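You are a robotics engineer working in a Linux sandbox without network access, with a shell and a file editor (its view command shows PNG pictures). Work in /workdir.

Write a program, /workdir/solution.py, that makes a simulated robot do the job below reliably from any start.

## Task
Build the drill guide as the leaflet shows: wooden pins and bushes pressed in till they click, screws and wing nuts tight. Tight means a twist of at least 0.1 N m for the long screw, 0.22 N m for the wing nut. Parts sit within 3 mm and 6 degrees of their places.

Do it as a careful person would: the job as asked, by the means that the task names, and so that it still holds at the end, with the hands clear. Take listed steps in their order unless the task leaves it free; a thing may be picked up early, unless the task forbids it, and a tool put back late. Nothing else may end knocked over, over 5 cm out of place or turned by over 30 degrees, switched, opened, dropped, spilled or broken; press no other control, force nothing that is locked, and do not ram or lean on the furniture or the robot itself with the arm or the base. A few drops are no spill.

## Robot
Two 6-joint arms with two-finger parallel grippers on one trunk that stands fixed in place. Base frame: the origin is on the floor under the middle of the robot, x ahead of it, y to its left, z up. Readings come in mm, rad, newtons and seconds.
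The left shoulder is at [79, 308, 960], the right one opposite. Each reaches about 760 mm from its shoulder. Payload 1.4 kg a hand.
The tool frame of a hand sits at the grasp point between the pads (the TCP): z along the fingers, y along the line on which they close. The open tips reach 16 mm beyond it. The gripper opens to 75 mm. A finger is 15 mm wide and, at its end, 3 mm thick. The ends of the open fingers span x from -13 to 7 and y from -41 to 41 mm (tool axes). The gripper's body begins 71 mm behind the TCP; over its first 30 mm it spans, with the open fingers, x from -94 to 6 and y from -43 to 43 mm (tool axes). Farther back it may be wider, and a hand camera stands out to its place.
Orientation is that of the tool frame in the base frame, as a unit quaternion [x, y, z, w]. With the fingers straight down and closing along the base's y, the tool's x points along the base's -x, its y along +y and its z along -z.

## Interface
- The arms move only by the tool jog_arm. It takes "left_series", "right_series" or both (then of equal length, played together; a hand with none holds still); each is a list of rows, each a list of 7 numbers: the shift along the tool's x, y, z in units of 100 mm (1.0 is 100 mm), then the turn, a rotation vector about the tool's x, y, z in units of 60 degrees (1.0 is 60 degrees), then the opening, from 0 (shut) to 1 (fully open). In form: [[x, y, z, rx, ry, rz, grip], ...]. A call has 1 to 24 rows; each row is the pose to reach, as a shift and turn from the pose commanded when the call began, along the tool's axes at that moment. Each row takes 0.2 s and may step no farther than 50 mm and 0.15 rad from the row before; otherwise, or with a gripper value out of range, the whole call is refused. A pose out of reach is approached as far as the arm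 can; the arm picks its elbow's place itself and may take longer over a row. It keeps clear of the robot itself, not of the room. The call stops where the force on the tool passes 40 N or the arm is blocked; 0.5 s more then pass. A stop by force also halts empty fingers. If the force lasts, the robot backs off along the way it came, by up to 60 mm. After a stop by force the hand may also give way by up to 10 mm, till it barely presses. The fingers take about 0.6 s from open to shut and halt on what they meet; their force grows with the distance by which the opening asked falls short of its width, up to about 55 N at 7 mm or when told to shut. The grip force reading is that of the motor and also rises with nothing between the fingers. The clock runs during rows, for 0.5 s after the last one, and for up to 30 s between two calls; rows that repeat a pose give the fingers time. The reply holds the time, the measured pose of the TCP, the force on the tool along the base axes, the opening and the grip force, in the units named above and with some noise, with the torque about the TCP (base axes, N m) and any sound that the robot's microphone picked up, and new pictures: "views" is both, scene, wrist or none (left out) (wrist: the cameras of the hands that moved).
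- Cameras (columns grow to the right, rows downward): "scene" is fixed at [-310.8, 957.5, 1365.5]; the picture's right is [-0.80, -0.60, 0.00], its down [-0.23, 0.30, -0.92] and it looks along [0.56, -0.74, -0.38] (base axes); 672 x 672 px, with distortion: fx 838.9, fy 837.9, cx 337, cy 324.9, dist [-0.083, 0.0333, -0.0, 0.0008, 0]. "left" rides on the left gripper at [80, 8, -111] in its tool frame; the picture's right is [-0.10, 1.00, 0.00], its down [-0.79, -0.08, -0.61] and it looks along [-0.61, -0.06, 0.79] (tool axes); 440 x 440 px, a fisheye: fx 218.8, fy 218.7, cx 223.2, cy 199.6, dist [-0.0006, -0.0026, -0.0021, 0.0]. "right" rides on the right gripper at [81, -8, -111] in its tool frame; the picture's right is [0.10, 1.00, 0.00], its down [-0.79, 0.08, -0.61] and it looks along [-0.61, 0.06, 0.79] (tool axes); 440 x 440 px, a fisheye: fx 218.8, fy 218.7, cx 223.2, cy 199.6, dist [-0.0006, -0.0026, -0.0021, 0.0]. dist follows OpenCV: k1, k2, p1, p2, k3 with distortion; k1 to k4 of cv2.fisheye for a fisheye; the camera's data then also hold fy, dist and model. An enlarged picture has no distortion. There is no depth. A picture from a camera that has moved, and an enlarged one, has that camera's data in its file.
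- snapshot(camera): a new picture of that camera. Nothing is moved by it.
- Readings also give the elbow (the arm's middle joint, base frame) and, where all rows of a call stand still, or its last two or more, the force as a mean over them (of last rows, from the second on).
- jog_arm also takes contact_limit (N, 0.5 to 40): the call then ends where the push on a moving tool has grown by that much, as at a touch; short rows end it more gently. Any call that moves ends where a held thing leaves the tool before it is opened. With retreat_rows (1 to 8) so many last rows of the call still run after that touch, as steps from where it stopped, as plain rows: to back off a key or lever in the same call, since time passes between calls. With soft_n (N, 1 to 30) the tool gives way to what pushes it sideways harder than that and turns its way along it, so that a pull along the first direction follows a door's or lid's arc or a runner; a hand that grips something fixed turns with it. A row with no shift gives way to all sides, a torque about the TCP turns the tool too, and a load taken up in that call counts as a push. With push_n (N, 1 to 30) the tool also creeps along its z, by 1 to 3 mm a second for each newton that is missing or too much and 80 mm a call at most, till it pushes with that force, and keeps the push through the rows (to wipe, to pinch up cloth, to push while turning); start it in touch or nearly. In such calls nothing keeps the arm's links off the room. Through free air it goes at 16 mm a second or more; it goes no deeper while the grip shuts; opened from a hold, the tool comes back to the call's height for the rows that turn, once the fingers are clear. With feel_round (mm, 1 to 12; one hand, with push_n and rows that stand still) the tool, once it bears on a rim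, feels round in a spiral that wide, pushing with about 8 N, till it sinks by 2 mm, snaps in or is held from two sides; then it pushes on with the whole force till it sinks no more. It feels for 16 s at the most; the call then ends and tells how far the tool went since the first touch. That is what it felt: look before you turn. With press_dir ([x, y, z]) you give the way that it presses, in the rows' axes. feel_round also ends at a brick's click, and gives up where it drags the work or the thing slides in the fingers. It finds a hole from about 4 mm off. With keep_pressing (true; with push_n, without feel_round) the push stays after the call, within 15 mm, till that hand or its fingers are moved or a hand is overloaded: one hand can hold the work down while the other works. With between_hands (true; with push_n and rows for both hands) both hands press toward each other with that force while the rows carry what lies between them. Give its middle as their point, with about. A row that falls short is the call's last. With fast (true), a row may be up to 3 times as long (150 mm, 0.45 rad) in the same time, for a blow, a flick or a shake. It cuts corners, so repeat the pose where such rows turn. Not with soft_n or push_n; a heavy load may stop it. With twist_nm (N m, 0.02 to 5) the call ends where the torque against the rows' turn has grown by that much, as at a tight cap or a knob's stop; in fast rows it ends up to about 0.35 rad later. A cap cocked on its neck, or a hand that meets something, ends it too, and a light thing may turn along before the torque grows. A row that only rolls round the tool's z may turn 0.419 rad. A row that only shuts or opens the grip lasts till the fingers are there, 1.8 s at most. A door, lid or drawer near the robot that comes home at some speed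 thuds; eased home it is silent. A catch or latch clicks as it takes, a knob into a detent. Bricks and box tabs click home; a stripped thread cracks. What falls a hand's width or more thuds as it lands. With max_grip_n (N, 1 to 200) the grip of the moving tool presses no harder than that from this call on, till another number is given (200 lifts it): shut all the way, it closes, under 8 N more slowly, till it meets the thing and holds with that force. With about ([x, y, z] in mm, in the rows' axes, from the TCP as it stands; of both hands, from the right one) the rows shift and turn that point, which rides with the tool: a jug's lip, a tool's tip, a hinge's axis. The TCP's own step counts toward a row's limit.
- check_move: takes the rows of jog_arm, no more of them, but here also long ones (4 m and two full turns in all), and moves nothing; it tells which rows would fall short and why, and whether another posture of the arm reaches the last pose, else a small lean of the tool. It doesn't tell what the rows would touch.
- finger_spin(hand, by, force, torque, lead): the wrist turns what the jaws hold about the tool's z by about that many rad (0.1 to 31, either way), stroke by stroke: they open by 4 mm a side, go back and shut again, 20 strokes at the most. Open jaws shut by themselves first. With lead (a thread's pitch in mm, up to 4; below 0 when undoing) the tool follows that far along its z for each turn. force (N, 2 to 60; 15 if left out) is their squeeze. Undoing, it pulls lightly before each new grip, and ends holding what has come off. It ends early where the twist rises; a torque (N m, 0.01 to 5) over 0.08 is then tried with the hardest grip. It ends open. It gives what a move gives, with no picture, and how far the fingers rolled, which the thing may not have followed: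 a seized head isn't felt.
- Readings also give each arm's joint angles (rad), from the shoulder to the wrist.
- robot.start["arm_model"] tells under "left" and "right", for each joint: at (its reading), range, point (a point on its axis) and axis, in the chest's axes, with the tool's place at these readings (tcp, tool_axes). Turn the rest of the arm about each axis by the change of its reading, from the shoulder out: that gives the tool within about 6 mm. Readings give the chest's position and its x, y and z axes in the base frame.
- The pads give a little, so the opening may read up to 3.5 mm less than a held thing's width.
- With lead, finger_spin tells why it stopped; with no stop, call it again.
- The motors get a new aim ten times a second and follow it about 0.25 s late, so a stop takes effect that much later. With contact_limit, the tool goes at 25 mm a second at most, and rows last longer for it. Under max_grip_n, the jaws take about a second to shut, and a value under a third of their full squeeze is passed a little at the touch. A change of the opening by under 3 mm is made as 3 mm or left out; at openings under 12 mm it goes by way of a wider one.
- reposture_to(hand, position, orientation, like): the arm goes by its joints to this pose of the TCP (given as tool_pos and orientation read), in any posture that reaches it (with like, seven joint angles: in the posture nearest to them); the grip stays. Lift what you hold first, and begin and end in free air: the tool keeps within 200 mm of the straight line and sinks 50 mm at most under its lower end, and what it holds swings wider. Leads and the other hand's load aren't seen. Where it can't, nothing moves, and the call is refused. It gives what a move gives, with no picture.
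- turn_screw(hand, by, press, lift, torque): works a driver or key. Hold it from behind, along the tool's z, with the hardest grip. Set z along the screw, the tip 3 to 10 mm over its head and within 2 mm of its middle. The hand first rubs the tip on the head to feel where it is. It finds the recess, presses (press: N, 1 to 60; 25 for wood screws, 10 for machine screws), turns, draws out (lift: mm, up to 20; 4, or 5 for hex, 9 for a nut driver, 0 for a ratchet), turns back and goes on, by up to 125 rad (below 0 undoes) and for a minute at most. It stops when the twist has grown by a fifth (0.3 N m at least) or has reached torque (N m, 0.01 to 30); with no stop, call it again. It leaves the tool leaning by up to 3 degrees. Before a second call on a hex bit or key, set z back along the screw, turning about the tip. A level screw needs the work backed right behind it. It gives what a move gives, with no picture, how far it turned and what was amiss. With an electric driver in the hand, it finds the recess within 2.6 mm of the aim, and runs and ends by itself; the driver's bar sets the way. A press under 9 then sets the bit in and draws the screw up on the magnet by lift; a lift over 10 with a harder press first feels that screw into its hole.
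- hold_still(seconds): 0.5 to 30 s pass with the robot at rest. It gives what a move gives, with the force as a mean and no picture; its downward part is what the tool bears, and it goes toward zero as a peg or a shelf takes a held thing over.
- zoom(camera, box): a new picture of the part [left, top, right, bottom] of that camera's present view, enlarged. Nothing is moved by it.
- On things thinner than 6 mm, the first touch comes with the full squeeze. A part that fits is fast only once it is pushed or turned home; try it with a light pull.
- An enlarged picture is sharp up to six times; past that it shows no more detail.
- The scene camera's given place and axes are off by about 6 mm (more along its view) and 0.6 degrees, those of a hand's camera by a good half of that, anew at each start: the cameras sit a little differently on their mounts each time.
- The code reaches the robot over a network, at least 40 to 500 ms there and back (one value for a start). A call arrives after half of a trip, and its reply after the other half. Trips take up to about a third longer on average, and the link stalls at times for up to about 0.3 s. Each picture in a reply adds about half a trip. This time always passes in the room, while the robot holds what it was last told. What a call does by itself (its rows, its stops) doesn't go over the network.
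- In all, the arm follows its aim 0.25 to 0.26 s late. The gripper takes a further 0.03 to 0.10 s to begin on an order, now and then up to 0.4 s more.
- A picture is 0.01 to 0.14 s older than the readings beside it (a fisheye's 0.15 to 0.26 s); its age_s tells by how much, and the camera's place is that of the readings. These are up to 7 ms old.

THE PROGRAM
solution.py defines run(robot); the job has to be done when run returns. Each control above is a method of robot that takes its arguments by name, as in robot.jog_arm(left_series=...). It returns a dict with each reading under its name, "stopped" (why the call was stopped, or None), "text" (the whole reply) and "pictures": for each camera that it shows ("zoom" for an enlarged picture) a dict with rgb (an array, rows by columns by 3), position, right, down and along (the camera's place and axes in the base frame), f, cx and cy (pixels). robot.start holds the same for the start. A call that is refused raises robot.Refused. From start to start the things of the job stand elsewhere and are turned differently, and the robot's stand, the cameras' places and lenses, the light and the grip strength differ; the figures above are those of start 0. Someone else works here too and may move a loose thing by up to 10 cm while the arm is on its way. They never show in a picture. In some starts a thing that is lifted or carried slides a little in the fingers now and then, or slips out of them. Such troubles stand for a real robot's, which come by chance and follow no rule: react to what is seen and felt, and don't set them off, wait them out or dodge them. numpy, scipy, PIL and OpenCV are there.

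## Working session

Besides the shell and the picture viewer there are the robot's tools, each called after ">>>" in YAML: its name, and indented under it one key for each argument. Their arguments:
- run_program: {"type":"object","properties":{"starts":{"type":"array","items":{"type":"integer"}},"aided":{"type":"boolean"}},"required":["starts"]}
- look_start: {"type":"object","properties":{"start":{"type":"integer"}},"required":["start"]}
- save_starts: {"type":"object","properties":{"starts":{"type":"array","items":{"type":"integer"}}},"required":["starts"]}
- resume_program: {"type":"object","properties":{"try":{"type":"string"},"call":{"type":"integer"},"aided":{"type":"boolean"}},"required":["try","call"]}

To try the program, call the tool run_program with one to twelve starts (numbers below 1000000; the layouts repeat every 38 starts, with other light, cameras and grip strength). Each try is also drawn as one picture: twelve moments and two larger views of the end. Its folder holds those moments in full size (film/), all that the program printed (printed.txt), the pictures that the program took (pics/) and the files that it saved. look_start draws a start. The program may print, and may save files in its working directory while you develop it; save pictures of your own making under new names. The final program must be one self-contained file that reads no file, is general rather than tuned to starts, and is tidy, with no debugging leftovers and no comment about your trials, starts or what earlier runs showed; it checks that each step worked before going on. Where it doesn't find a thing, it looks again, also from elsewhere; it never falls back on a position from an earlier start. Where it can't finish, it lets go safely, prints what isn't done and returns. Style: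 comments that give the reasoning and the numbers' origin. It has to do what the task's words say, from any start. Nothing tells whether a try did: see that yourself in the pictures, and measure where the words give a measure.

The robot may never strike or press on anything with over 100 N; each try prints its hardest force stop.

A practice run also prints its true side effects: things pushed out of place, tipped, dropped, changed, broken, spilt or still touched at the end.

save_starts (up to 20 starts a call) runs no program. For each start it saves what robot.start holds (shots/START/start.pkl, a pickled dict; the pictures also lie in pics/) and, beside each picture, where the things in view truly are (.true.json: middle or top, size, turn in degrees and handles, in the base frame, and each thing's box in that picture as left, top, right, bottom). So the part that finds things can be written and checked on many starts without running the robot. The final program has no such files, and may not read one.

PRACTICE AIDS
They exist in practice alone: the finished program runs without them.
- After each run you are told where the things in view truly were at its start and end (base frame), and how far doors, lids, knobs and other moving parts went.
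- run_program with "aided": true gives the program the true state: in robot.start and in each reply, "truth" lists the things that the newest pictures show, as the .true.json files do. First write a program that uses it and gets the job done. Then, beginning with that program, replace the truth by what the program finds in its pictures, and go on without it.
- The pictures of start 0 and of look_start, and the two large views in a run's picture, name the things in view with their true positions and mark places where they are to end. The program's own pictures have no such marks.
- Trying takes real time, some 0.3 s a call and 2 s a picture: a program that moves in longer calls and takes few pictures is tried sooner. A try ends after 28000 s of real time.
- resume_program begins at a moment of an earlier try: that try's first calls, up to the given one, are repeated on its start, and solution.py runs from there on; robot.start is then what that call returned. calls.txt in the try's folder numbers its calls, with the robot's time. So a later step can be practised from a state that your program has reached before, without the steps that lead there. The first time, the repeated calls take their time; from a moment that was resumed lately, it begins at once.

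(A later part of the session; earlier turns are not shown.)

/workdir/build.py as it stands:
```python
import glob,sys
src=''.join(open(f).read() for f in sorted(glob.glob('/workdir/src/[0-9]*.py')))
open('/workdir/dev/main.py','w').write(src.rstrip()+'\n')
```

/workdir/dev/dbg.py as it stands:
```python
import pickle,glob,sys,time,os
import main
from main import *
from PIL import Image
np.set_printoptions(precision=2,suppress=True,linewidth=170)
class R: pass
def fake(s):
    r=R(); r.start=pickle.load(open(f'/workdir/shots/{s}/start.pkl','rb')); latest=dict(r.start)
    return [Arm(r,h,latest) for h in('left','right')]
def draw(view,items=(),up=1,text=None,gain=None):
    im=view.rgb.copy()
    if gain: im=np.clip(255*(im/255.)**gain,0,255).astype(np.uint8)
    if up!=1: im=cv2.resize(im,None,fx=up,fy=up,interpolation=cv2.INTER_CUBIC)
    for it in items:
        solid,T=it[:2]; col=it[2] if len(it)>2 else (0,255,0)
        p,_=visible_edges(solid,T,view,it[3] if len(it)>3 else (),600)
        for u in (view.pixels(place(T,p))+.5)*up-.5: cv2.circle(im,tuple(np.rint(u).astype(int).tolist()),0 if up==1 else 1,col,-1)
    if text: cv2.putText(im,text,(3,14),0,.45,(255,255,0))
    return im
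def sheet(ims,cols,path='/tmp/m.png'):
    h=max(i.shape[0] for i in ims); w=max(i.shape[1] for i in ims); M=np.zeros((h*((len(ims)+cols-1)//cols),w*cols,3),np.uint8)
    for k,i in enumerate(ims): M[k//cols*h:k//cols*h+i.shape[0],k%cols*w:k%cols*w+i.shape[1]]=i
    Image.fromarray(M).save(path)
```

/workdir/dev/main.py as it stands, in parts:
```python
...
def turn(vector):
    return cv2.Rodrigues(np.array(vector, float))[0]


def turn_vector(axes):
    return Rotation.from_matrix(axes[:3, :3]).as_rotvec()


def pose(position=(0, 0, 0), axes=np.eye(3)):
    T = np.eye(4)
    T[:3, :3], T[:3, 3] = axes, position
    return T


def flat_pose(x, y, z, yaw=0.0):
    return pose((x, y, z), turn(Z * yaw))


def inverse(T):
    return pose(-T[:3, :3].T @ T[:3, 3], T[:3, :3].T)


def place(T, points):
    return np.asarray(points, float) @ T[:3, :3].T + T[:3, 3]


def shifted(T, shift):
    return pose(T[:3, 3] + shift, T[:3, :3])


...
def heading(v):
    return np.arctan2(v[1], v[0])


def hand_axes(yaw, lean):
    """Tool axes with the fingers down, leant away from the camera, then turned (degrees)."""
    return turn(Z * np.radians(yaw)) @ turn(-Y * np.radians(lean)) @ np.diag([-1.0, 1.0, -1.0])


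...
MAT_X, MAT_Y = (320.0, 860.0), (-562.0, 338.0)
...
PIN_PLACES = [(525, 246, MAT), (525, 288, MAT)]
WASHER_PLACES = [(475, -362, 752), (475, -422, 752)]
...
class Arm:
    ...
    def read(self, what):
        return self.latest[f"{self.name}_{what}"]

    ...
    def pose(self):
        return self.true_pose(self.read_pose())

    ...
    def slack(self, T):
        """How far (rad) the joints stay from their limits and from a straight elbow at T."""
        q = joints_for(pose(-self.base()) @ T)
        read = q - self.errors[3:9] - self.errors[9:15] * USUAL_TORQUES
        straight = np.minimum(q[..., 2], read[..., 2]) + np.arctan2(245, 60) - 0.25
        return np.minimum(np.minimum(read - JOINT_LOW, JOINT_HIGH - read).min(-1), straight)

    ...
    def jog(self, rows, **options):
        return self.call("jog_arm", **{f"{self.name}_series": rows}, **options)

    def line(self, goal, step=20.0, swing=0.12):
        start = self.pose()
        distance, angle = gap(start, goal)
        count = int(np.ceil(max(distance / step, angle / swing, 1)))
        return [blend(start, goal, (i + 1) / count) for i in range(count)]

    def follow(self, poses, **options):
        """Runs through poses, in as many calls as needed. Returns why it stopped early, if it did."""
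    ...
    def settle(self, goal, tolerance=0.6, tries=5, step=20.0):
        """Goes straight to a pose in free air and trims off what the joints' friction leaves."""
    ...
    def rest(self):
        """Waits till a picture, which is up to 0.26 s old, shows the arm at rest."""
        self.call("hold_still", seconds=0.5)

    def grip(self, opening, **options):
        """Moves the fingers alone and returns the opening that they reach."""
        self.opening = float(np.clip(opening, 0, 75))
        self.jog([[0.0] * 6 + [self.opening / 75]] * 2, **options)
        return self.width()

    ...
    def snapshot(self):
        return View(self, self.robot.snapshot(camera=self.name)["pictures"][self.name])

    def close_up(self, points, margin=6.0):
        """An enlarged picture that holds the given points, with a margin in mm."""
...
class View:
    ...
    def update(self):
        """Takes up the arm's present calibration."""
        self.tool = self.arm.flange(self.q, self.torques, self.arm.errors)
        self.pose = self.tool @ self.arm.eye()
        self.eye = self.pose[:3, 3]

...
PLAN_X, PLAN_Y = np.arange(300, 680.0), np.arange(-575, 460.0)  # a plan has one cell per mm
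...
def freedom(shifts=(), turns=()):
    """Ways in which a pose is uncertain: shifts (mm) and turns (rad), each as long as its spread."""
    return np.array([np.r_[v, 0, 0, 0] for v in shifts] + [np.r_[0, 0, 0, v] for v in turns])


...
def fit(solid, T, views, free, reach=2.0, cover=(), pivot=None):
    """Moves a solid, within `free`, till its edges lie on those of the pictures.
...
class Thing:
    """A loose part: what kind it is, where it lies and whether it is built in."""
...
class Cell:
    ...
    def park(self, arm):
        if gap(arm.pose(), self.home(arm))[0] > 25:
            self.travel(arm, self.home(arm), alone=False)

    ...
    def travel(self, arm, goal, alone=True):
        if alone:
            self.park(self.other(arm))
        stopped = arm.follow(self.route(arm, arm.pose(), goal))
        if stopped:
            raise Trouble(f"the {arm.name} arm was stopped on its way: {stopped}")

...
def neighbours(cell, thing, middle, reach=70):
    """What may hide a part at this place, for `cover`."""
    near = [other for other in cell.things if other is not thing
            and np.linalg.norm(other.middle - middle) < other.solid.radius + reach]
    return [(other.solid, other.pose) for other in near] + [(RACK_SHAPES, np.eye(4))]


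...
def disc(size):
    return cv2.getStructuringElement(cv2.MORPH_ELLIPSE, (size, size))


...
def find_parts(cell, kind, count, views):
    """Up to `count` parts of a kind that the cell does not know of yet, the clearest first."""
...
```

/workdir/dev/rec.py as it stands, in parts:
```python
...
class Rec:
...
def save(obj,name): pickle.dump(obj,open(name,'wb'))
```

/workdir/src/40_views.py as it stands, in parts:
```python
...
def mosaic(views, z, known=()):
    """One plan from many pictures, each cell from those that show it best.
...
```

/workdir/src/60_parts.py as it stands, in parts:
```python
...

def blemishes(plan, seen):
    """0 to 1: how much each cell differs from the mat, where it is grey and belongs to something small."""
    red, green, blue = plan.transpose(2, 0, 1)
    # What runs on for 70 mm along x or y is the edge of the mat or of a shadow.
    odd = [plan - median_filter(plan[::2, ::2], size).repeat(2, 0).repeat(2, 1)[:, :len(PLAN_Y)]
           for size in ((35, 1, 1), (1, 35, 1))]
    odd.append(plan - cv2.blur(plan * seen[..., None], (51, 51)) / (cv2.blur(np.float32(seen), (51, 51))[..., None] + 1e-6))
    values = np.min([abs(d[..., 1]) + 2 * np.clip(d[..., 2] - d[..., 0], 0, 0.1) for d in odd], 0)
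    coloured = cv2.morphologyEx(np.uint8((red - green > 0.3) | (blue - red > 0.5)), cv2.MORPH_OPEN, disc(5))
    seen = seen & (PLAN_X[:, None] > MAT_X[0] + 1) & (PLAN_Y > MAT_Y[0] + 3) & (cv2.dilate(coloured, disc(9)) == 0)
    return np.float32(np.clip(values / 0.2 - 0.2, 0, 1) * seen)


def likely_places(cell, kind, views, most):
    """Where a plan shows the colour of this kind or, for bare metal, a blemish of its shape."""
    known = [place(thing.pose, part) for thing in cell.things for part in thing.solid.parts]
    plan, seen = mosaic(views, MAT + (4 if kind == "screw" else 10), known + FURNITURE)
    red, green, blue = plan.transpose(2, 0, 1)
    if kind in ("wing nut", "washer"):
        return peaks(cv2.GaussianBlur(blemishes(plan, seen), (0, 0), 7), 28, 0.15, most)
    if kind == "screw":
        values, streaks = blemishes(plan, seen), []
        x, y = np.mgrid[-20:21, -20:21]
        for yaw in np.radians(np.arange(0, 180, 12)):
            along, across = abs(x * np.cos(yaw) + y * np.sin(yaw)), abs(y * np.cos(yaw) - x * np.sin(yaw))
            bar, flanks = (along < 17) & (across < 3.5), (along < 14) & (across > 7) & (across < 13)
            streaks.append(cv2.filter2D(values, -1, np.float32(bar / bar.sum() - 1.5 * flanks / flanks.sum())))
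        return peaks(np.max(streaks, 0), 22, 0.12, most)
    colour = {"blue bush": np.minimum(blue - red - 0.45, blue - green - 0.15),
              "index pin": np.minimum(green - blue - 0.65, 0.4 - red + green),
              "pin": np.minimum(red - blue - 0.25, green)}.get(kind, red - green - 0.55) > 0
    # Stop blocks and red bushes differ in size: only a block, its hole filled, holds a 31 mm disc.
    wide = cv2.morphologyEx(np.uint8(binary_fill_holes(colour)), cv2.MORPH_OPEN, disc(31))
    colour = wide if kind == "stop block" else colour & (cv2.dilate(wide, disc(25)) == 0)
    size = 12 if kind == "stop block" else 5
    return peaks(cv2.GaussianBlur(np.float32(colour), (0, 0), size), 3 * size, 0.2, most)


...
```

View /tmp/m.png

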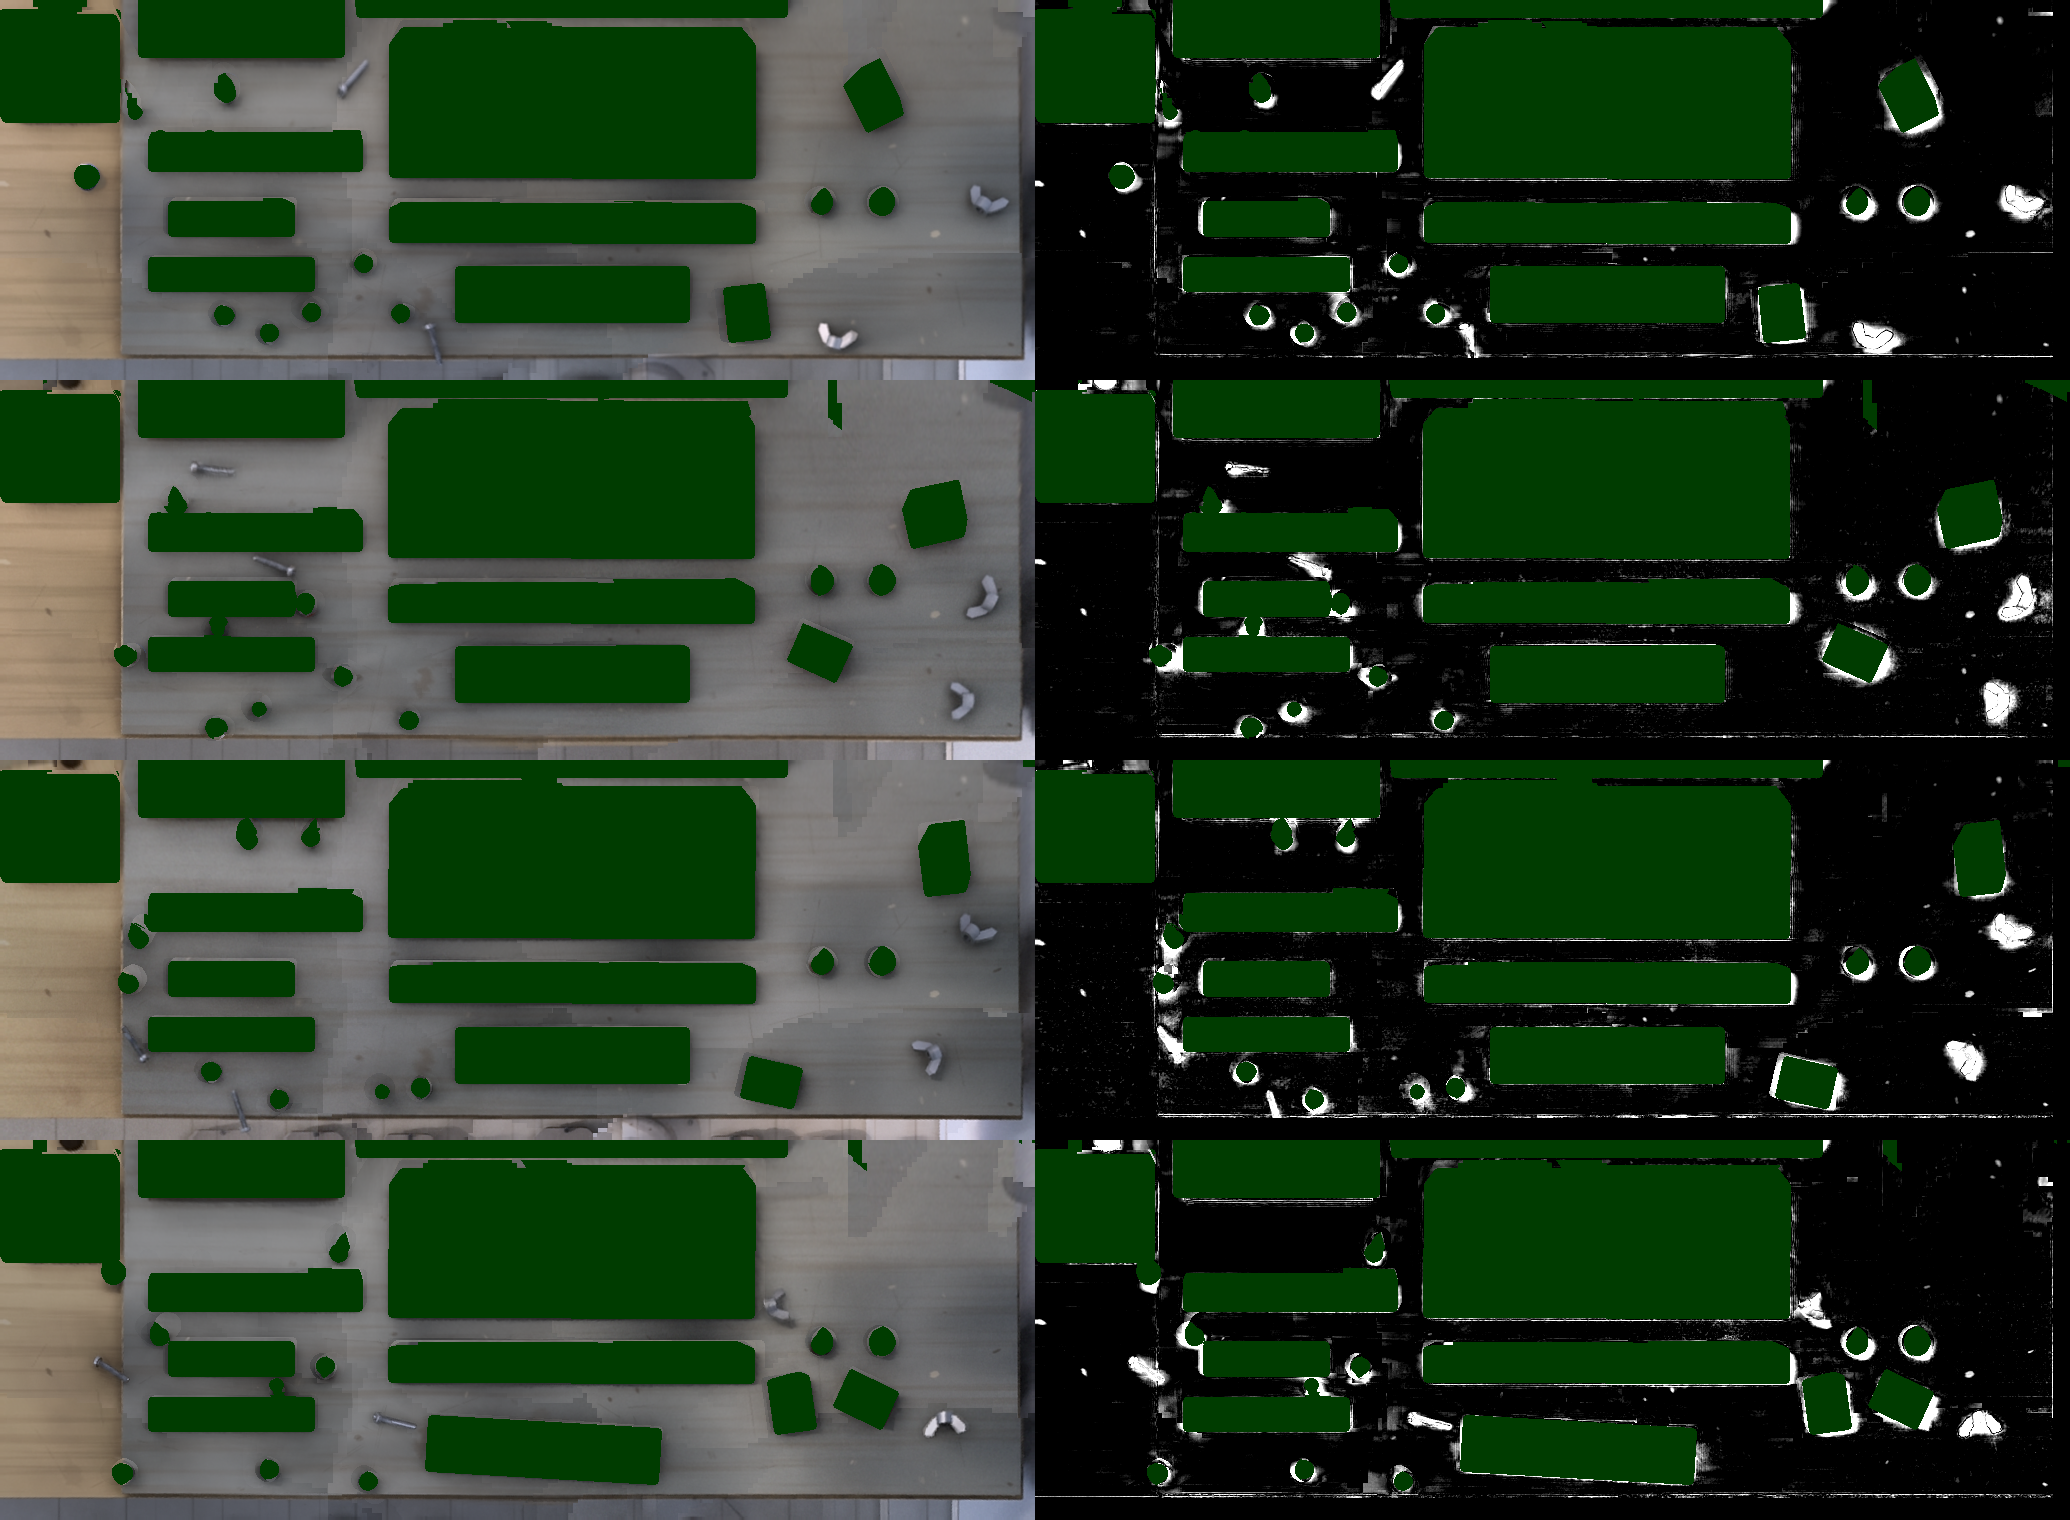

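```bash
cd /workdir/dev && cat > t4.py <<'EOF'
from t3 import *
for s in map(int,sys.argv[1:]):
    d=pickle.load(open(f'../runs/014_start{s}/cal.pk','rb')); cell,views=d['cell'],d['views']
    cell.things=[Thing(k,T) for k,T in d['poses'].items()]
    cell.things+=[Thing('pin',pose(p)) for p in PIN_PLACES]+[Thing('washer',pose(p)) for p in WASHER_PLACES]
    for kind,n in (('stop block',2),('blue bush',4),('red bush',3),('index pin',1)): cell.things+=find_parts(cell,kind,n,views)[:n]
    known = [place(thing.pose, part) for thing in cell.things for part in thing.solid.parts]
    pickle.dump(mosaic(views,MAT+4,known+FURNITURE),open(f'/tmp/plan{s}.pk','wb'))
EOF
export OMP_NUM_THREADS=1 OPENBLAS_NUM_THREADS=1; (python t4.py 0 1 2 4 5 6 & python t4.py 7 13 14 17 18 19; wait)
cat > t5.py <<'EOF'
from t3 import *
rows=[]
for s in (0,1,2,4,5,6,7,13,14,17,18,19):
    plan,seen=pickle.load(open(f'/tmp/plan{s}.pk','rb'))
    plan=cv2.GaussianBlur(plan*seen[...,None],(0,0),0.8)/(cv2.GaussianBlur(np.float32(seen),(0,0),0.8)[...,None]+1e-6)
    odd = [plan - median_filter(plan[::2, ::2], size).repeat(2, 0).repeat(2, 1)[:, :len(PLAN_Y)] for size in ((35, 1, 1), (1, 35, 1))]
    red,green,blue=plan.transpose(2,0,1)
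    hue=np.min([d[...,2]-d[...,0]*.4-d[...,1]*.6 for d in odd],0)
    top=cv2.morphologyEx(np.float32(np.where(seen,green,3)),cv2.MORPH_TOPHAT,disc(9))
    im=np.dstack([np.clip(top*900,0,255),np.clip(hue*3000,0,255),0*top]).astype(np.uint8); im[~seen]=(0,0,90); rows.append(cv2.resize(im[::-1,::-1],None,fx=.8,fy=.8,interpolation=cv2.INTER_AREA))
sheet(rows,2)
EOF
python t5.py
```

```text
(no output)
```

View /tmp/m.png

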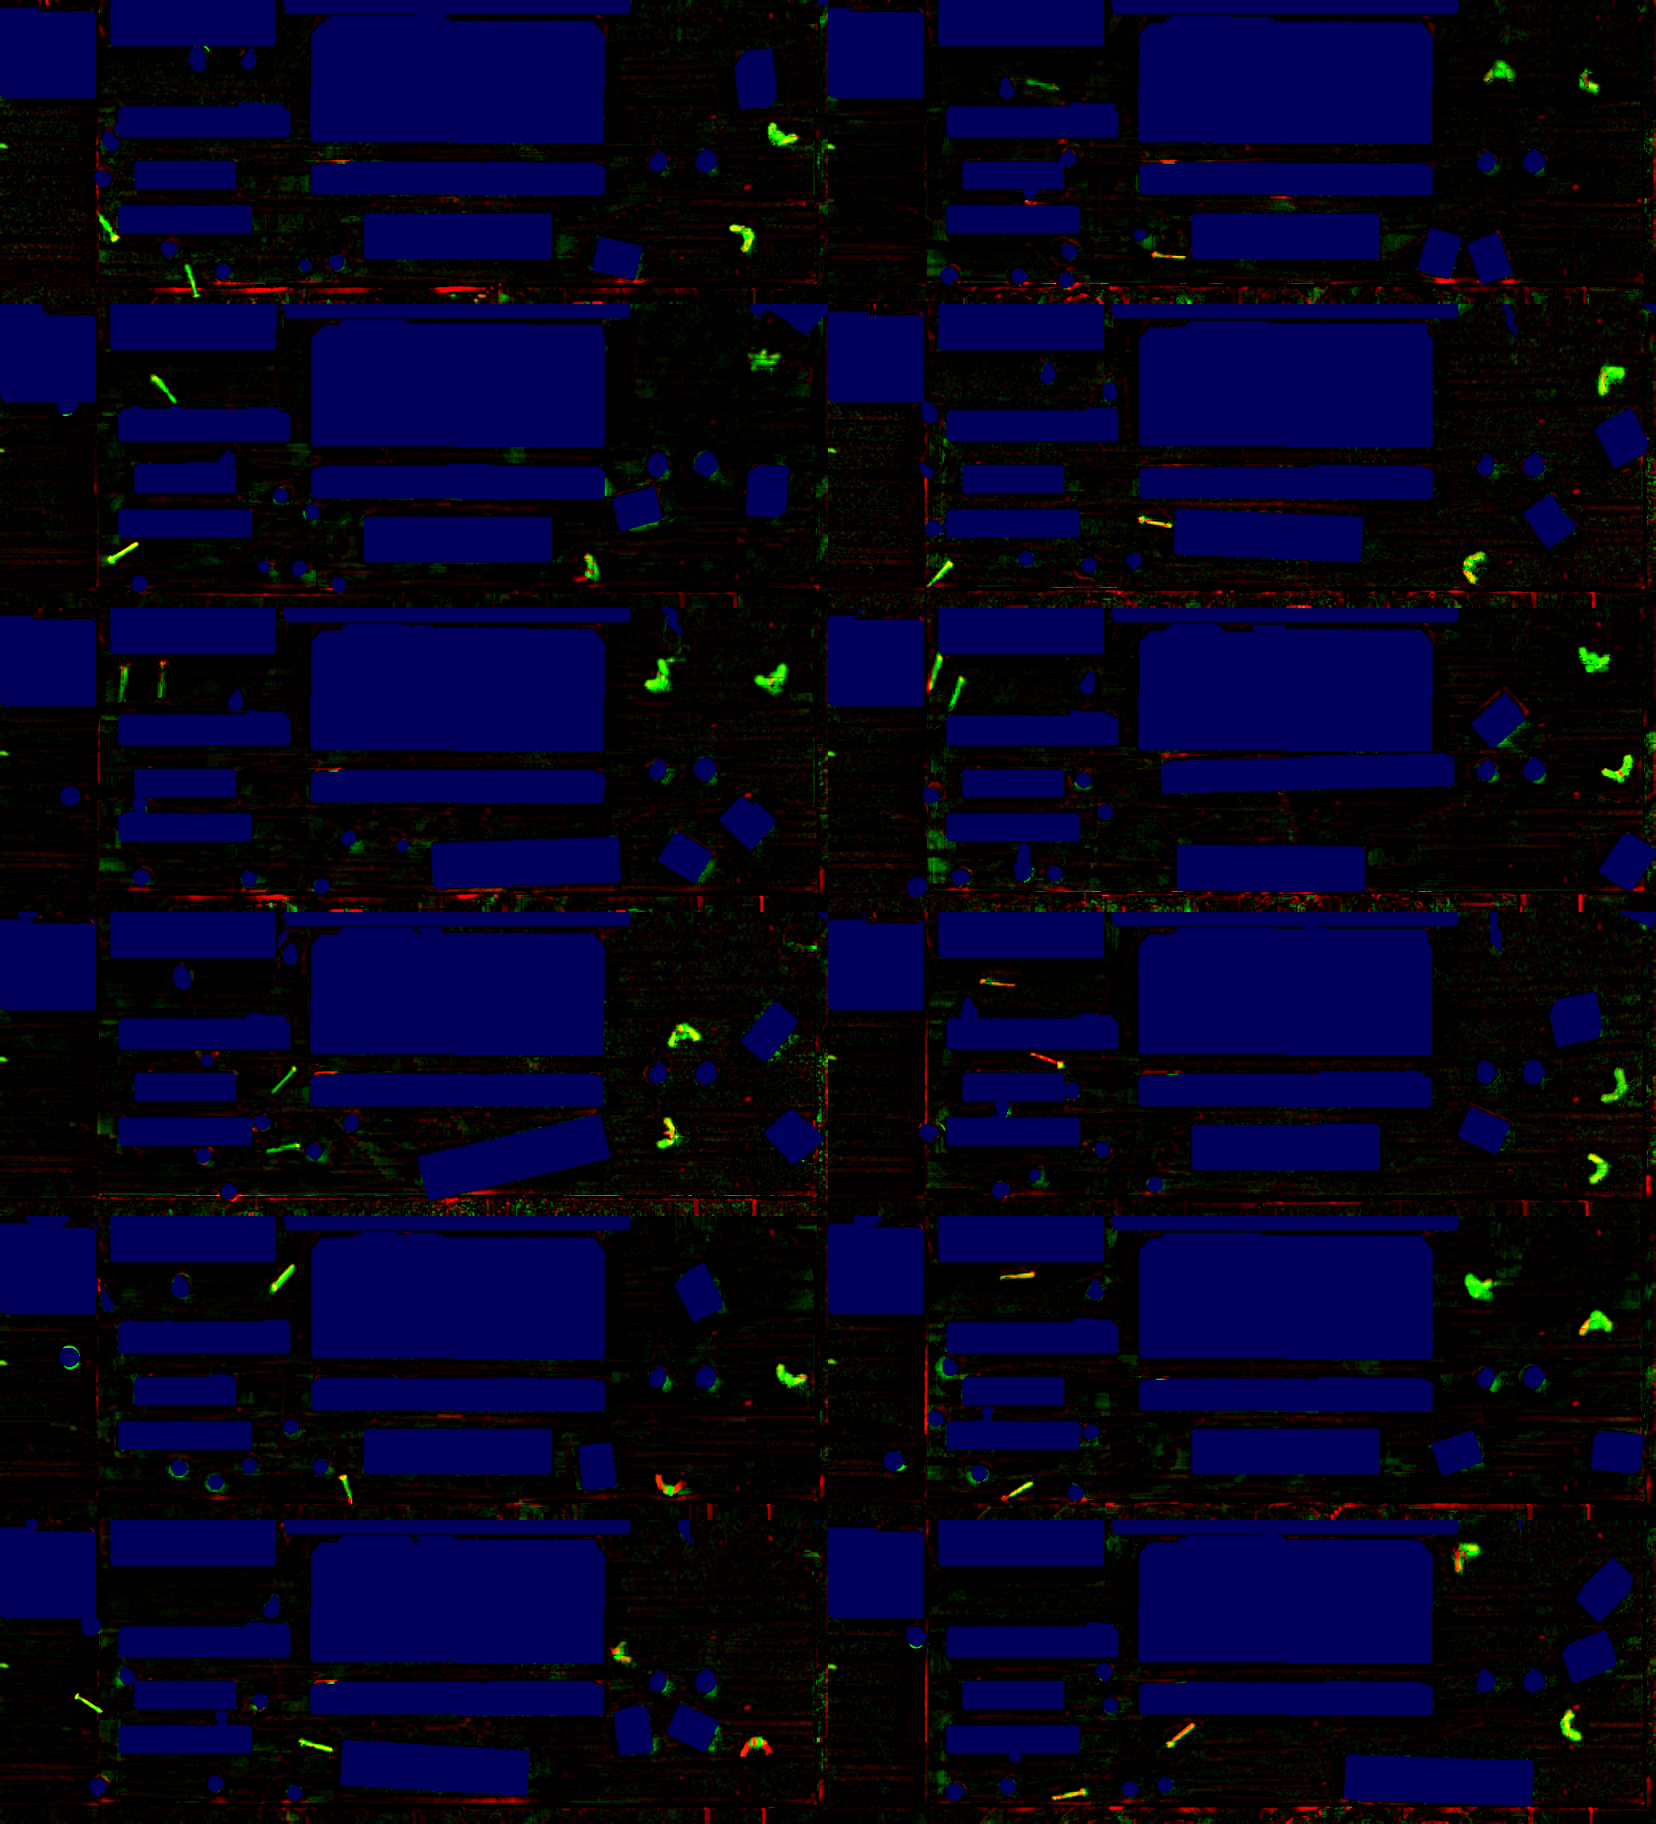

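```bash
cd /workdir && python - <<'EOF'
p='src/60_parts.py'; s=open(p).read()
a=s.index('def blemishes'); b=s.index('def likely_places')
s=s[:a]+'''def gleams(plan, seen):
    """0 to 1 for bare metal: it is bluer than the mat, and has narrow highlights, as no shadow has."""
    # What runs on for 70 mm along x or y is the mat's edge or grain, so it is taken away.
    odd = [plan - median_filter(plan[::2, ::2], size).repeat(2, 0).repeat(2, 1)[:, :len(PLAN_Y)]
           for size in ((35, 1, 1), (1, 35, 1))]
    hue = np.min([cv2.GaussianBlur(d @ (-0.4, -0.6, 1), (0, 0), 0.8) for d in odd], 0)
    narrow = cv2.morphologyEx(np.float32(np.where(seen, plan[..., 1], 3)), cv2.MORPH_TOPHAT, disc(9))
    highlight = np.min([narrow] + [abs(d[..., 1]) for d in odd], 0)
    seen = seen & (PLAN_X[:, None] > MAT_X[0] + 1) & (PLAN_Y > MAT_Y[0] + 3) & (plan @ (-1, 0, 1) < 0.5)
    return np.float32(np.clip(np.maximum(hue, 0) / 0.07 + highlight / 0.3 - 0.2, 0, 1) * seen)


'''+s[b:]
s=s.replace("blemishes(","gleams(").replace("a blemish of its shape","a gleam of its shape").replace("(across < 3.5), (along < 14) & (across > 7) & (across < 13)","(across < 2.6), (along < 14) & (across > 6) & (across < 12)")
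open(p,'w').write(s)
EOF
python build.py; cd dev; export OMP_NUM_THREADS=1 OPENBLAS_NUM_THREADS=1 && (python t3.py ../runs/014_start{0,1,2,4,5,6} > /tmp/a.txt 2>&1 & python t3.py ../runs/014_start{7,13,14,17,18,19} > /tmp/b.txt 2>&1; wait); cat /tmp/a.txt /tmp/b.txt | grep -v "bush\|index\|stop block\|^ t"; cat /tmp/a.txt /tmp/b.txt | grep "bush\|index\|stop block" | grep "?"; grep "^ t" /tmp/a.txt | head -2;  cat /tmp/a.txt /tmp/b.txt | grep "bush\|index\|stop block" | grep -o "\*" | wc -l
```

```text
== 0
 wing nut (0): *0.67x0.53 ?[ 506. -514.] | *0.59x0.61 ?[ 385. -470.] | 0.37x0.34 ?[400. 313.] | 0.22x0.31 ?[332. 218.] | 0.16x0.10 ?[489. 460.]
 screw (1): *0.94x0.56 ?[396. 326.] | *0.68x0.24 ?[342. 234.] | 0.34x0.30 ?[388. 308.] | 0.42x0.06 ?[490. 451.]
== 1
 wing nut (0): *0.63x0.53 ?[ 583. -381.] | *0.38x0.45 ?[ 576. -489.] | 0.18x0.30 ?[360.  36.] | 0.16x0.32 ?[567. 195.] | 0.20x0.15 ?[488. 460.]
 screw (1): *0.64x0.39 d5 t71/85 | *0.37x0.63 ?[572. 192.] | 0.26x0.21 ?[369.  56.] | 0.39x0.08 ?[500. 447.]
== 2
 wing nut (0): *0.47x0.61 ?[ 347. -275.] | *0.39x0.45 ?[ 604. -487.] | 0.37x0.36 ?[370. 307.] | 0.35x0.34 ?[572. 263.] | 0.30x0.37 ?[691. 401.]
 screw (1): *0.97x0.50 d0 t84/85 | *0.82x0.51 ?[568. 254.] | 0.44x0.33 ?[597. 279.] | 0.39x0.29 ?[362. 321.]
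== 4
 wing nut (0): *0.78x0.53 ?[ 582. -515.] | *0.61x0.64 ?[ 351. -346.] | 0.38x0.26 ?[342. 318.] | 0.23x0.28 ?[407.  58.]
 screw (1): *0.71x0.44 d1 t86/85 | *0.83x0.38 ?[342. 322.] | 0.42x0.37 ?[399.  21.] | 0.34x0.31 ?[338. 340.] | 0.39x0.06 ?[489. 446.]
== 5
 wing nut (1): *0.70x0.61 d2 t87/90 | *0.72x0.50 ?[ 586. -505.] | 0.28x0.35 ?[589. 294.] | 0.20x0.37 ?[674. 417.]
 screw (1): *0.44x0.51 ?[582. 305.] | *0.32x0.53 d1 t87/85 | 0.25x0.37 ?[609. 263.] | 0.22x0.40 ?[617. 292.] | 0.43x0.08 ?[502. 445.]
== 6
 wing nut (0): *0.59x0.81 ?[ 476. -528.] | *0.77x0.54 ?[ 609. -495.] | 0.30x0.40 ?[596. 333.] | 0.25x0.29 ?[574. 297.] | 0.20x0.16 ?[349. 330.]
 screw (1): *0.78x0.56 ?[571. 298.] | *0.74x0.49 d2 t85/85 | 0.38x0.38 ?[586. 336.] | 0.34x0.32 ?[619. 333.] | 0.39x0.08 ?[501. 448.]
== 7
 wing nut (0): *0.64x0.54 ?[ 522. -394.] | *0.59x0.56 ?[ 401. -377.] | 0.17x0.30 ?[388. 116.] | 0.19x0.17 ?[487. 461.]
 screw (1): *0.60x0.51 ?[469. 105.] | *0.40x0.48 d2 t83/85 | 0.30x0.23 ?[390. 130.] | 0.40x0.09 ?[499. 447.]
== 13
 wing nut (0): *0.59x0.59 ?[ 358. -501.] | *0.52x0.56 ?[ 458. -524.] | 0.30x0.36 ?[479. 184.] | 0.21x0.33 ?[587. 254.]
 screw (1): *0.82x0.46 ?[493. 184.] | *0.49x0.46 d2 t87/85 | 0.32x0.41 ?[471. 163.] | 0.37x0.25 ?[510. 205.] | 0.44x0.07 ?[502. 446.]
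== 14
 wing nut (0): *0.54x0.73 ?[ 341. -377.] | *0.65x0.59 ?[ 476. -525.] | 0.45x0.28 ?[607. 111.] | 0.30x0.24 ?[336.  26.] | 0.19x0.14 ?[488. 460.]
 screw (1): *0.97x0.54 ?[601. 105.] | *0.69x0.47 d1 t83/84 | 0.44x0.33 ?[586. 110.] | 0.40x0.07 ?[501. 446.]
== 17
 wing nut (0): *0.80x0.59 ?[ 588. -351.] | *0.76x0.58 ?[ 541. -501.] | 0.26x0.32 ?[605. 210.] | 0.24x0.32 ?[343. 225.] | 0.19x0.40 ?[ 532. -490.]
 screw (1): *0.86x0.45 d1 t82/85 | *0.69x0.48 ?[603. 222.] | 0.41x0.07 ?[503. 444.]
== 18
 wing nut (0): *0.54x0.63 ?[ 395. -484.] | *0.51x0.46 ?[ 511. -319.] | 0.26x0.35 ?[442. 354.] | 0.30x0.28 ?[397.  68.]
 screw (1): *0.81x0.59 d2 t105/105 | *0.84x0.50 ?[398.  64.] | 0.44x0.29 ?[395.  51.] | 0.45x0.07 ?[487. 457.]
== 19
 wing nut (0): *0.63x0.77 ?[ 421. -467.] | *0.65x0.66 ?[ 631. -334.] | 0.43x0.41 ?[688. 398.] | 0.27x0.41 ?[334. 154.] | 0.30x0.31 ?[399.  19.]
 screw (1): *0.84x0.45 ?[410.  18.] | *0.74x0.38 d2 t87/85 | 0.47x0.08 ?[485. 457.]
 stop block (2): *0.81x0.84 d1 t0/0 | *0.88x0.73 d1 t0/0 | 0.26x0.33 ?[ 552. -485.] | 0.27x0.24 ?[ 601. -480.]
 stop block (2): *0.88x0.85 d2 t0/0 | *0.85x0.85 d1 t0/0 | 0.25x0.23 ?[ 376. -566.]
 index pin (1): *0.92x0.46 d2 t75/76 | 0.21x0.34 ?[342. 215.]
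 stop block (2): *0.87x0.78 d2 t0/0 | *0.86x0.67 d1 t0/0 | 0.23x0.22 ?[ 545. -518.] | 0.21x0.21 ?[ 503. -479.]
 stop block (2): *0.92x0.75 d0 t0/0 | *0.84x0.80 d1 t0/0 | 0.21x0.22 ?[ 552. -491.]
 stop block (2): *0.89x0.79 d2 t0/0 | *0.81x0.84 d1 t0/0 | 0.21x0.32 ?[ 561. -423.]
 stop block (2): *0.90x0.79 d1 t0/0 | *0.88x0.76 d0 t0/0 | 0.29x0.37 ?[ 571. -494.] | 0.28x0.30 ?[ 606. -529.]
 red bush (3): *0.91x0.81 d5 t25/0 | *0.86x0.76 d2 t9/0 | *0.82x0.78 d1 t0/0 | 0.31x0.50 ?[ 577. -489.] | 0.25x0.48 ?[ 566. -499.]
 t 30.4
 t 25.3
120
```

```bash
cd /workdir && cat > dev/ex.py <<'EOF'
"""dev-only: restore a saved cell in a resumed run"""
import sys,time,pickle; sys.path.insert(0,'/workdir/dev')
from main import *
from rec import *
from dbg import draw,sheet
np.set_printoptions(precision=2,suppress=True,linewidth=170)
def restore(robot,path):
    d=pickle.load(open(path,'rb')); cell=d['cell']; r=Rec(robot,d['n'])
    latest=cell.left.latest; latest.update(robot.start)
    for a in cell.arms: a.robot=r; a.latest=latest
    return cell,r,d
def keep(cell,name,**kw):
    r=cell.left.robot; save(dict(cell=cell,n=r.n,**kw),name+'.pk'); print('state',name,'call',r.n)
def tr(r,name):
    return [ (e['centre'],e.get('tilt'),e.get('yaw')) for e in getattr(r,'last_truth',[]) if name in e['name']]
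def desc(T): return np.r_[T[:3,3],np.degrees(turn_vector(T))]
EOF
cat > dev/t6.py <<'EOF'
from t3 import *
for s in map(int,sys.argv[1:]):
    d=pickle.load(open(f'../runs/014_start{s}/cal.pk','rb')); cell,views=d['cell'],d['views']
    cell.things=[Thing(k,T) for k,T in d['poses'].items()]
    cell.things+=[Thing('pin',pose(p)) for p in PIN_PLACES]+[Thing('washer',pose(p)) for p in WASHER_PLACES]
    for kind,n in (('stop block',2),('blue bush',4),('red bush',3),('index pin',1),('wing nut',2),('screw',2)): cell.things+=find_parts(cell,kind,n,views)[:n]
    pickle.dump(dict(cell=cell,n=d['n']),open(f'../runs/014_start{s}/found.pk','wb')); print(s,d['n'])
EOF
cd dev;  export OMP_NUM_THREADS=1 OPENBLAS_NUM_THREADS=1; (python t6.py 0 1 2 4 5 6 & python t6.py 7 13 14 17 18 19; wait); tail -3 ../runs/014_start1/calls.txt; tail -2 ../runs/014_start1/log.txt
cat > ../solution.py <<'EOF'
import sys; sys.path.insert(0,'/workdir/dev')
from ex import *
PAD=np.array([1.0,0,10])
def run(robot):
    cell,r,d=restore(robot,'/workdir/runs/014_start1/found.pk'); arm=cell.left; ims=[]
    pin=[t for t in cell.things if t.kind=='pin'][0]; board=[t for t in cell.things if t.kind=='board'][0]
    axes=hand_axes(-10,24)
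    def goal(): return pose(place(pin.pose,Z*37)-axes@PAD,axes)
    cell.park(cell.right); arm.grip(20); cell.travel(arm,shifted(goal(),Z*25)); arm.settle(shifted(goal(),Z*22),1)
    for dz in (22,0):
        arm.settle(shifted(goal(),Z*dz)); arm.rest(); v=arm.close_up(place(pin.pose,pin.solid.corners))
        T,s=fit(pin.solid,pin.pose,[v],freedom((3*X,3*Y,0.6*Z)),3,neighbours(cell,pin,pin.middle)); print('pin',desc(T),s); pin.pose=T
        ims.append(draw(v,[(pin.solid,T)]))
    print('grip',arm.grip(0)); arm.rest(); arm.hold=inverse(arm.pose())@pin.pose; arm.held=pin; print('hold',desc(arm.hold))
    arm.follow(arm.line(shifted(arm.pose(),Z*30),6)); arm.rest()
    T=arm.pose(); v=arm.close_up(place(T@arm.hold,pin.solid.corners)); R=T[:3,:3]
    P,s=fit(pin.solid,T@arm.hold,[v],freedom((1.5*R[:,0],0.5*R[:,1],1.5*R[:,2]),(0.05*R[:,1],0.02*R[:,0])),2); arm.hold=inverse(T)@P; print('hold',desc(arm.hold),s)
    ims.append(draw(v,[(pin.solid,P)]))
    hole=place(board.pose,(40,48,21)); 
    def over(dz,yaw=-35): 
        A=pose(hole+Z*dz,turn(Z*np.radians(yaw))); B=inverse(arm.hold); k=heading(-B[:3,0]); return A@flat_pose(0,0,0,-k)@B
    print(arm.slack(over(0)))
    cell.travel(arm,over(20)); arm.settle(over(8),1); arm.rest()
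    w=arm.snapshot(); v=arm.close_up([hole,hole+Z*44],10); cover=[(pin.solid,arm.pose()@arm.hold)]
    B,s=fit(board.solid,board.pose,[w],freedom((3*X,3*Y,1.5*Z),(0.02*Z,0.005*X,0.005*Y)),3,cover); print('board wide',desc(B),s,desc(board.pose))
    B,s=fit(board.solid,B,[w,v],freedom((3*X,3*Y,1.5*Z),(0.02*Z,0.005*X,0.005*Y)),1,cover); print('board both',desc(B),s)
    board.pose=B; hole=place(board.pose,(40,48,21))
    T=arm.pose(); R=T[:3,:3]; P,s=fit(pin.solid,T@arm.hold,[v],freedom((1.5*R[:,0],0.5*R[:,1],1.5*R[:,2]),(0.05*R[:,1],0.02*R[:,0])),2); arm.hold=inverse(T)@P; print('hold',desc(arm.hold),s)
    ims+=[draw(w,[(board.solid,B,(0,255,0),cover)]),draw(v,[(board.solid,B,(0,255,0),cover),(pin.solid,P,(255,0,255))])]
    arm.settle(over(4),0.5); print('off',(arm.pose()@arm.hold)[:3,3]-hole); keep(cell,'a')
    for dz in (2,0,-2,-4,-6,-8,-10,-12,-14,-16):
        rep=arm.jog(arm.rows([over(dz)]*3)); print(dz,(arm.pose()@arm.hold)[:3,3]-hole,arm.read('contact_force'),rep['stopped'],rep.get('sound'))
    v=arm.close_up([hole,hole+Z*44],10); ims.append(draw(v,[(pin.solid,arm.pose()@arm.hold)])); keep(cell,'b'); print(rep['text'])
    sheet(ims,3,'m.png')
EOF
```

```text
7 87
13 85
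14 87
17 88
18 87
19 84
0 87
1 87
2 86
4 87
5 87
6 87
85 123.0 s jog_arm
86 124.2 s hold_still
87 124.4 s zoom
86 hold_still r n=0  {'seconds': 0.5} -> t=124.2 p=[417.2, -172.1, 848.2] F=[1.4, 1.0, 0.0] T=[0.02, 0.04, -0.02] w=74.9/0.2 {}
87 zoom r
```

>>> resume_program:
  try: "014_start1"
  call: 87
  aided: true

```text
start 1: the program ran to its end; ended at 181 s after 48 calls; force stops 0; side effects: jig dowel2 is still touched; picture: runs/015_start1/film.png
truly, at the start (base frame, mm): guide fence middle [355.0, -112.0, 752.0], turned -90.0 degrees; bush plate middle [285.0, -112.0, 748.0], turned -90.0 degrees; stop block middle [263.0, -304.0, 752.0], turned 74.0 degrees; wide washer middle [375.0, -362.0, 753.0], turned -90.0 degrees; stop block middle [256.0, -367.0, 752.0], turned 109.0 degrees; wide washer middle [375.0, -422.0, 753.0], turned -90.0 degrees; index pin middle [286.0, 70.0, 762.0], turned 119.0 degrees; blue drill bush middle [235.0, 220.0, 752.0], turned -147.0 degrees; red drill bush middle [265.0, 158.0, 752.0], turned 107.0 degrees; blue drill bush middle [332.0, 207.0, 753.0], turned -84.0 degrees; red drill bush middle [465.0, 236.0, 752.0], turned 31.0 degrees; blue drill bush middle [237.0, 305.0, 752.0], turned 131.0 degrees; red drill bush middle [379.0, 158.0, 752.0], turned 106.0 degrees; blue drill bush middle [230.0, 162.0, 752.0], turned 78.0 degrees; locating pin middle [425.0, 288.0, 764.0], turned -90.0 degrees; long screw middle [260.0, 34.0, 746.0], turned -19.0 degrees
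truly, at the end (base frame, mm): guide fence middle [355.0, -112.0, 752.0], turned -90.0 degrees; bush plate middle [285.0, -112.0, 748.0], turned -90.0 degrees; stop block middle [263.0, -304.0, 752.0], turned 74.0 degrees; wide washer middle [375.0, -362.0, 753.0], turned -90.0 degrees; stop block middle [256.0, -367.0, 752.0], turned 109.0 degrees; wide washer middle [375.0, -422.0, 753.0], turned -90.0 degrees; index pin middle [286.0, 70.0, 762.0], turned 119.0 degrees; blue drill bush middle [235.0, 220.0, 752.0], turned -147.0 degrees; red drill bush middle [265.0, 158.0, 752.0], turned 107.0 degrees; blue drill bush middle [332.0, 207.0, 752.0], turned -84.0 degrees; red drill bush middle [465.0, 236.0, 752.0], turned 31.0 degrees; blue drill bush middle [237.0, 305.0, 752.0], turned 131.0 degrees; red drill bush middle [379.0, 158.0, 752.0], turned 106.0 degrees; blue drill bush middle [230.0, 162.0, 752.0], turned 78.0 degrees; locating pin middle [425.0, 288.0, 764.0], turned -90.0 degrees; long screw middle [260.0, 34.0, 746.0], turned -19.0 degrees
pin [525.25 245.6  743.39   0.     0.     0.  ] 0.774738762767683
pin [524.34 245.65 744.63   0.     0.     0.  ] 0.7779951982007164
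grip 8.9
hold [  15.16   -0.48   41.66  -13.34 -155.67    3.05]
hold [  14.78   -0.3    41.9   -13.18 -154.76    2.74] 0.8296415044320263
0.2604401443897979
board wide [ 570.04 -114.24  739.82    0.14    0.2    -0.15] 0.8182759021005691 [ 569.36 -112.77  742.      0.      0.     -0.3 ]
board both [ 570.19 -113.8   740.36    0.13    0.1    -0.11] 0.8037124447542983
hold [  14.45   -0.14   42.11  -13.2  -154.78    2.85] 0.8562919166213514
off [0.18 0.29 2.19]
state a call 124
2 [-1.6   0.2  -0.49] [8.4, -6.8, 1.0] None None
0 [-1.41  1.11 -1.02] [-4.9, 4.4, -0.5] None None
-2 [ 0.13  0.08 -1.03] [3.2, -3.8, 0.4] None None
-4 [ 0.86 -0.21 -1.54] [-2.2, 1.2, 0.2] None None
-6 [ 0.56 -0.5  -3.03] [0.1, -0.3, 1.7] None None
-8 [ 0.81 -0.24 -4.28] [-4.3, 4.1, 1.4] None None
-10 [ 0.32 -0.56 -5.67] [3.0, -2.1, 4.3] None None
-12 [ 0.82 -0.07 -7.98] [2.2, -1.5, 4.9] None None
-14 [ 0.8   0.04 -8.48] [-4.4, 4.1, 6.1] None None
-16 [ 0.29 -0.96 -9.15] [-5.4, 5.8, 6.7] None None
state b call 135
time: 180.8
left_tool_pos: [507.9, -65.3, 799.4]
left_orientation: [0.302, 0.927, -0.067, 0.212]
left_contact_force: [-5.4, 5.8, 6.7]
left_mean force: [-5.86, 5.35, 7.94]
left_ft_torque: [0.08, 0.02, -0.04]
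left_gripper_width: 8.9
left_grasp_force: 54.7
left_joint angles: [0.688, 1.168, 0.0, 0.756, 0.771, 1.599, 0.052]
left_elbow: [263.1, 132.9, 1063.2]
right_tool_pos: [289.7, -303.4, 980.4]
right_orientation: [0.007, 1.0, 0.01, 0.017]
right_contact_force: [1.3, 0.0, -0.7]
right_mean force: [0.9, 0.29, -0.11]
right_ft_torque: [-0.01, 0.0, 0.0]
right_gripper_width: 74.9
right_grasp_force: 0.0
right_joint angles: [-0.028, -0.024, 0.0, 1.841, 1.292, 1.55, -0.014]
right_elbow: [74.1, -299.9, 1224.0]
left joints allow a turn about the tool's z of: [2.094, -1.92]
chest position: [-0.3, 0.2, 960.2]
chest axes: [[1.0, 0.0, 0.0002], [0.0, 1.0, -0.0001], [-0.0002, 0.0001, 1.0]]
```

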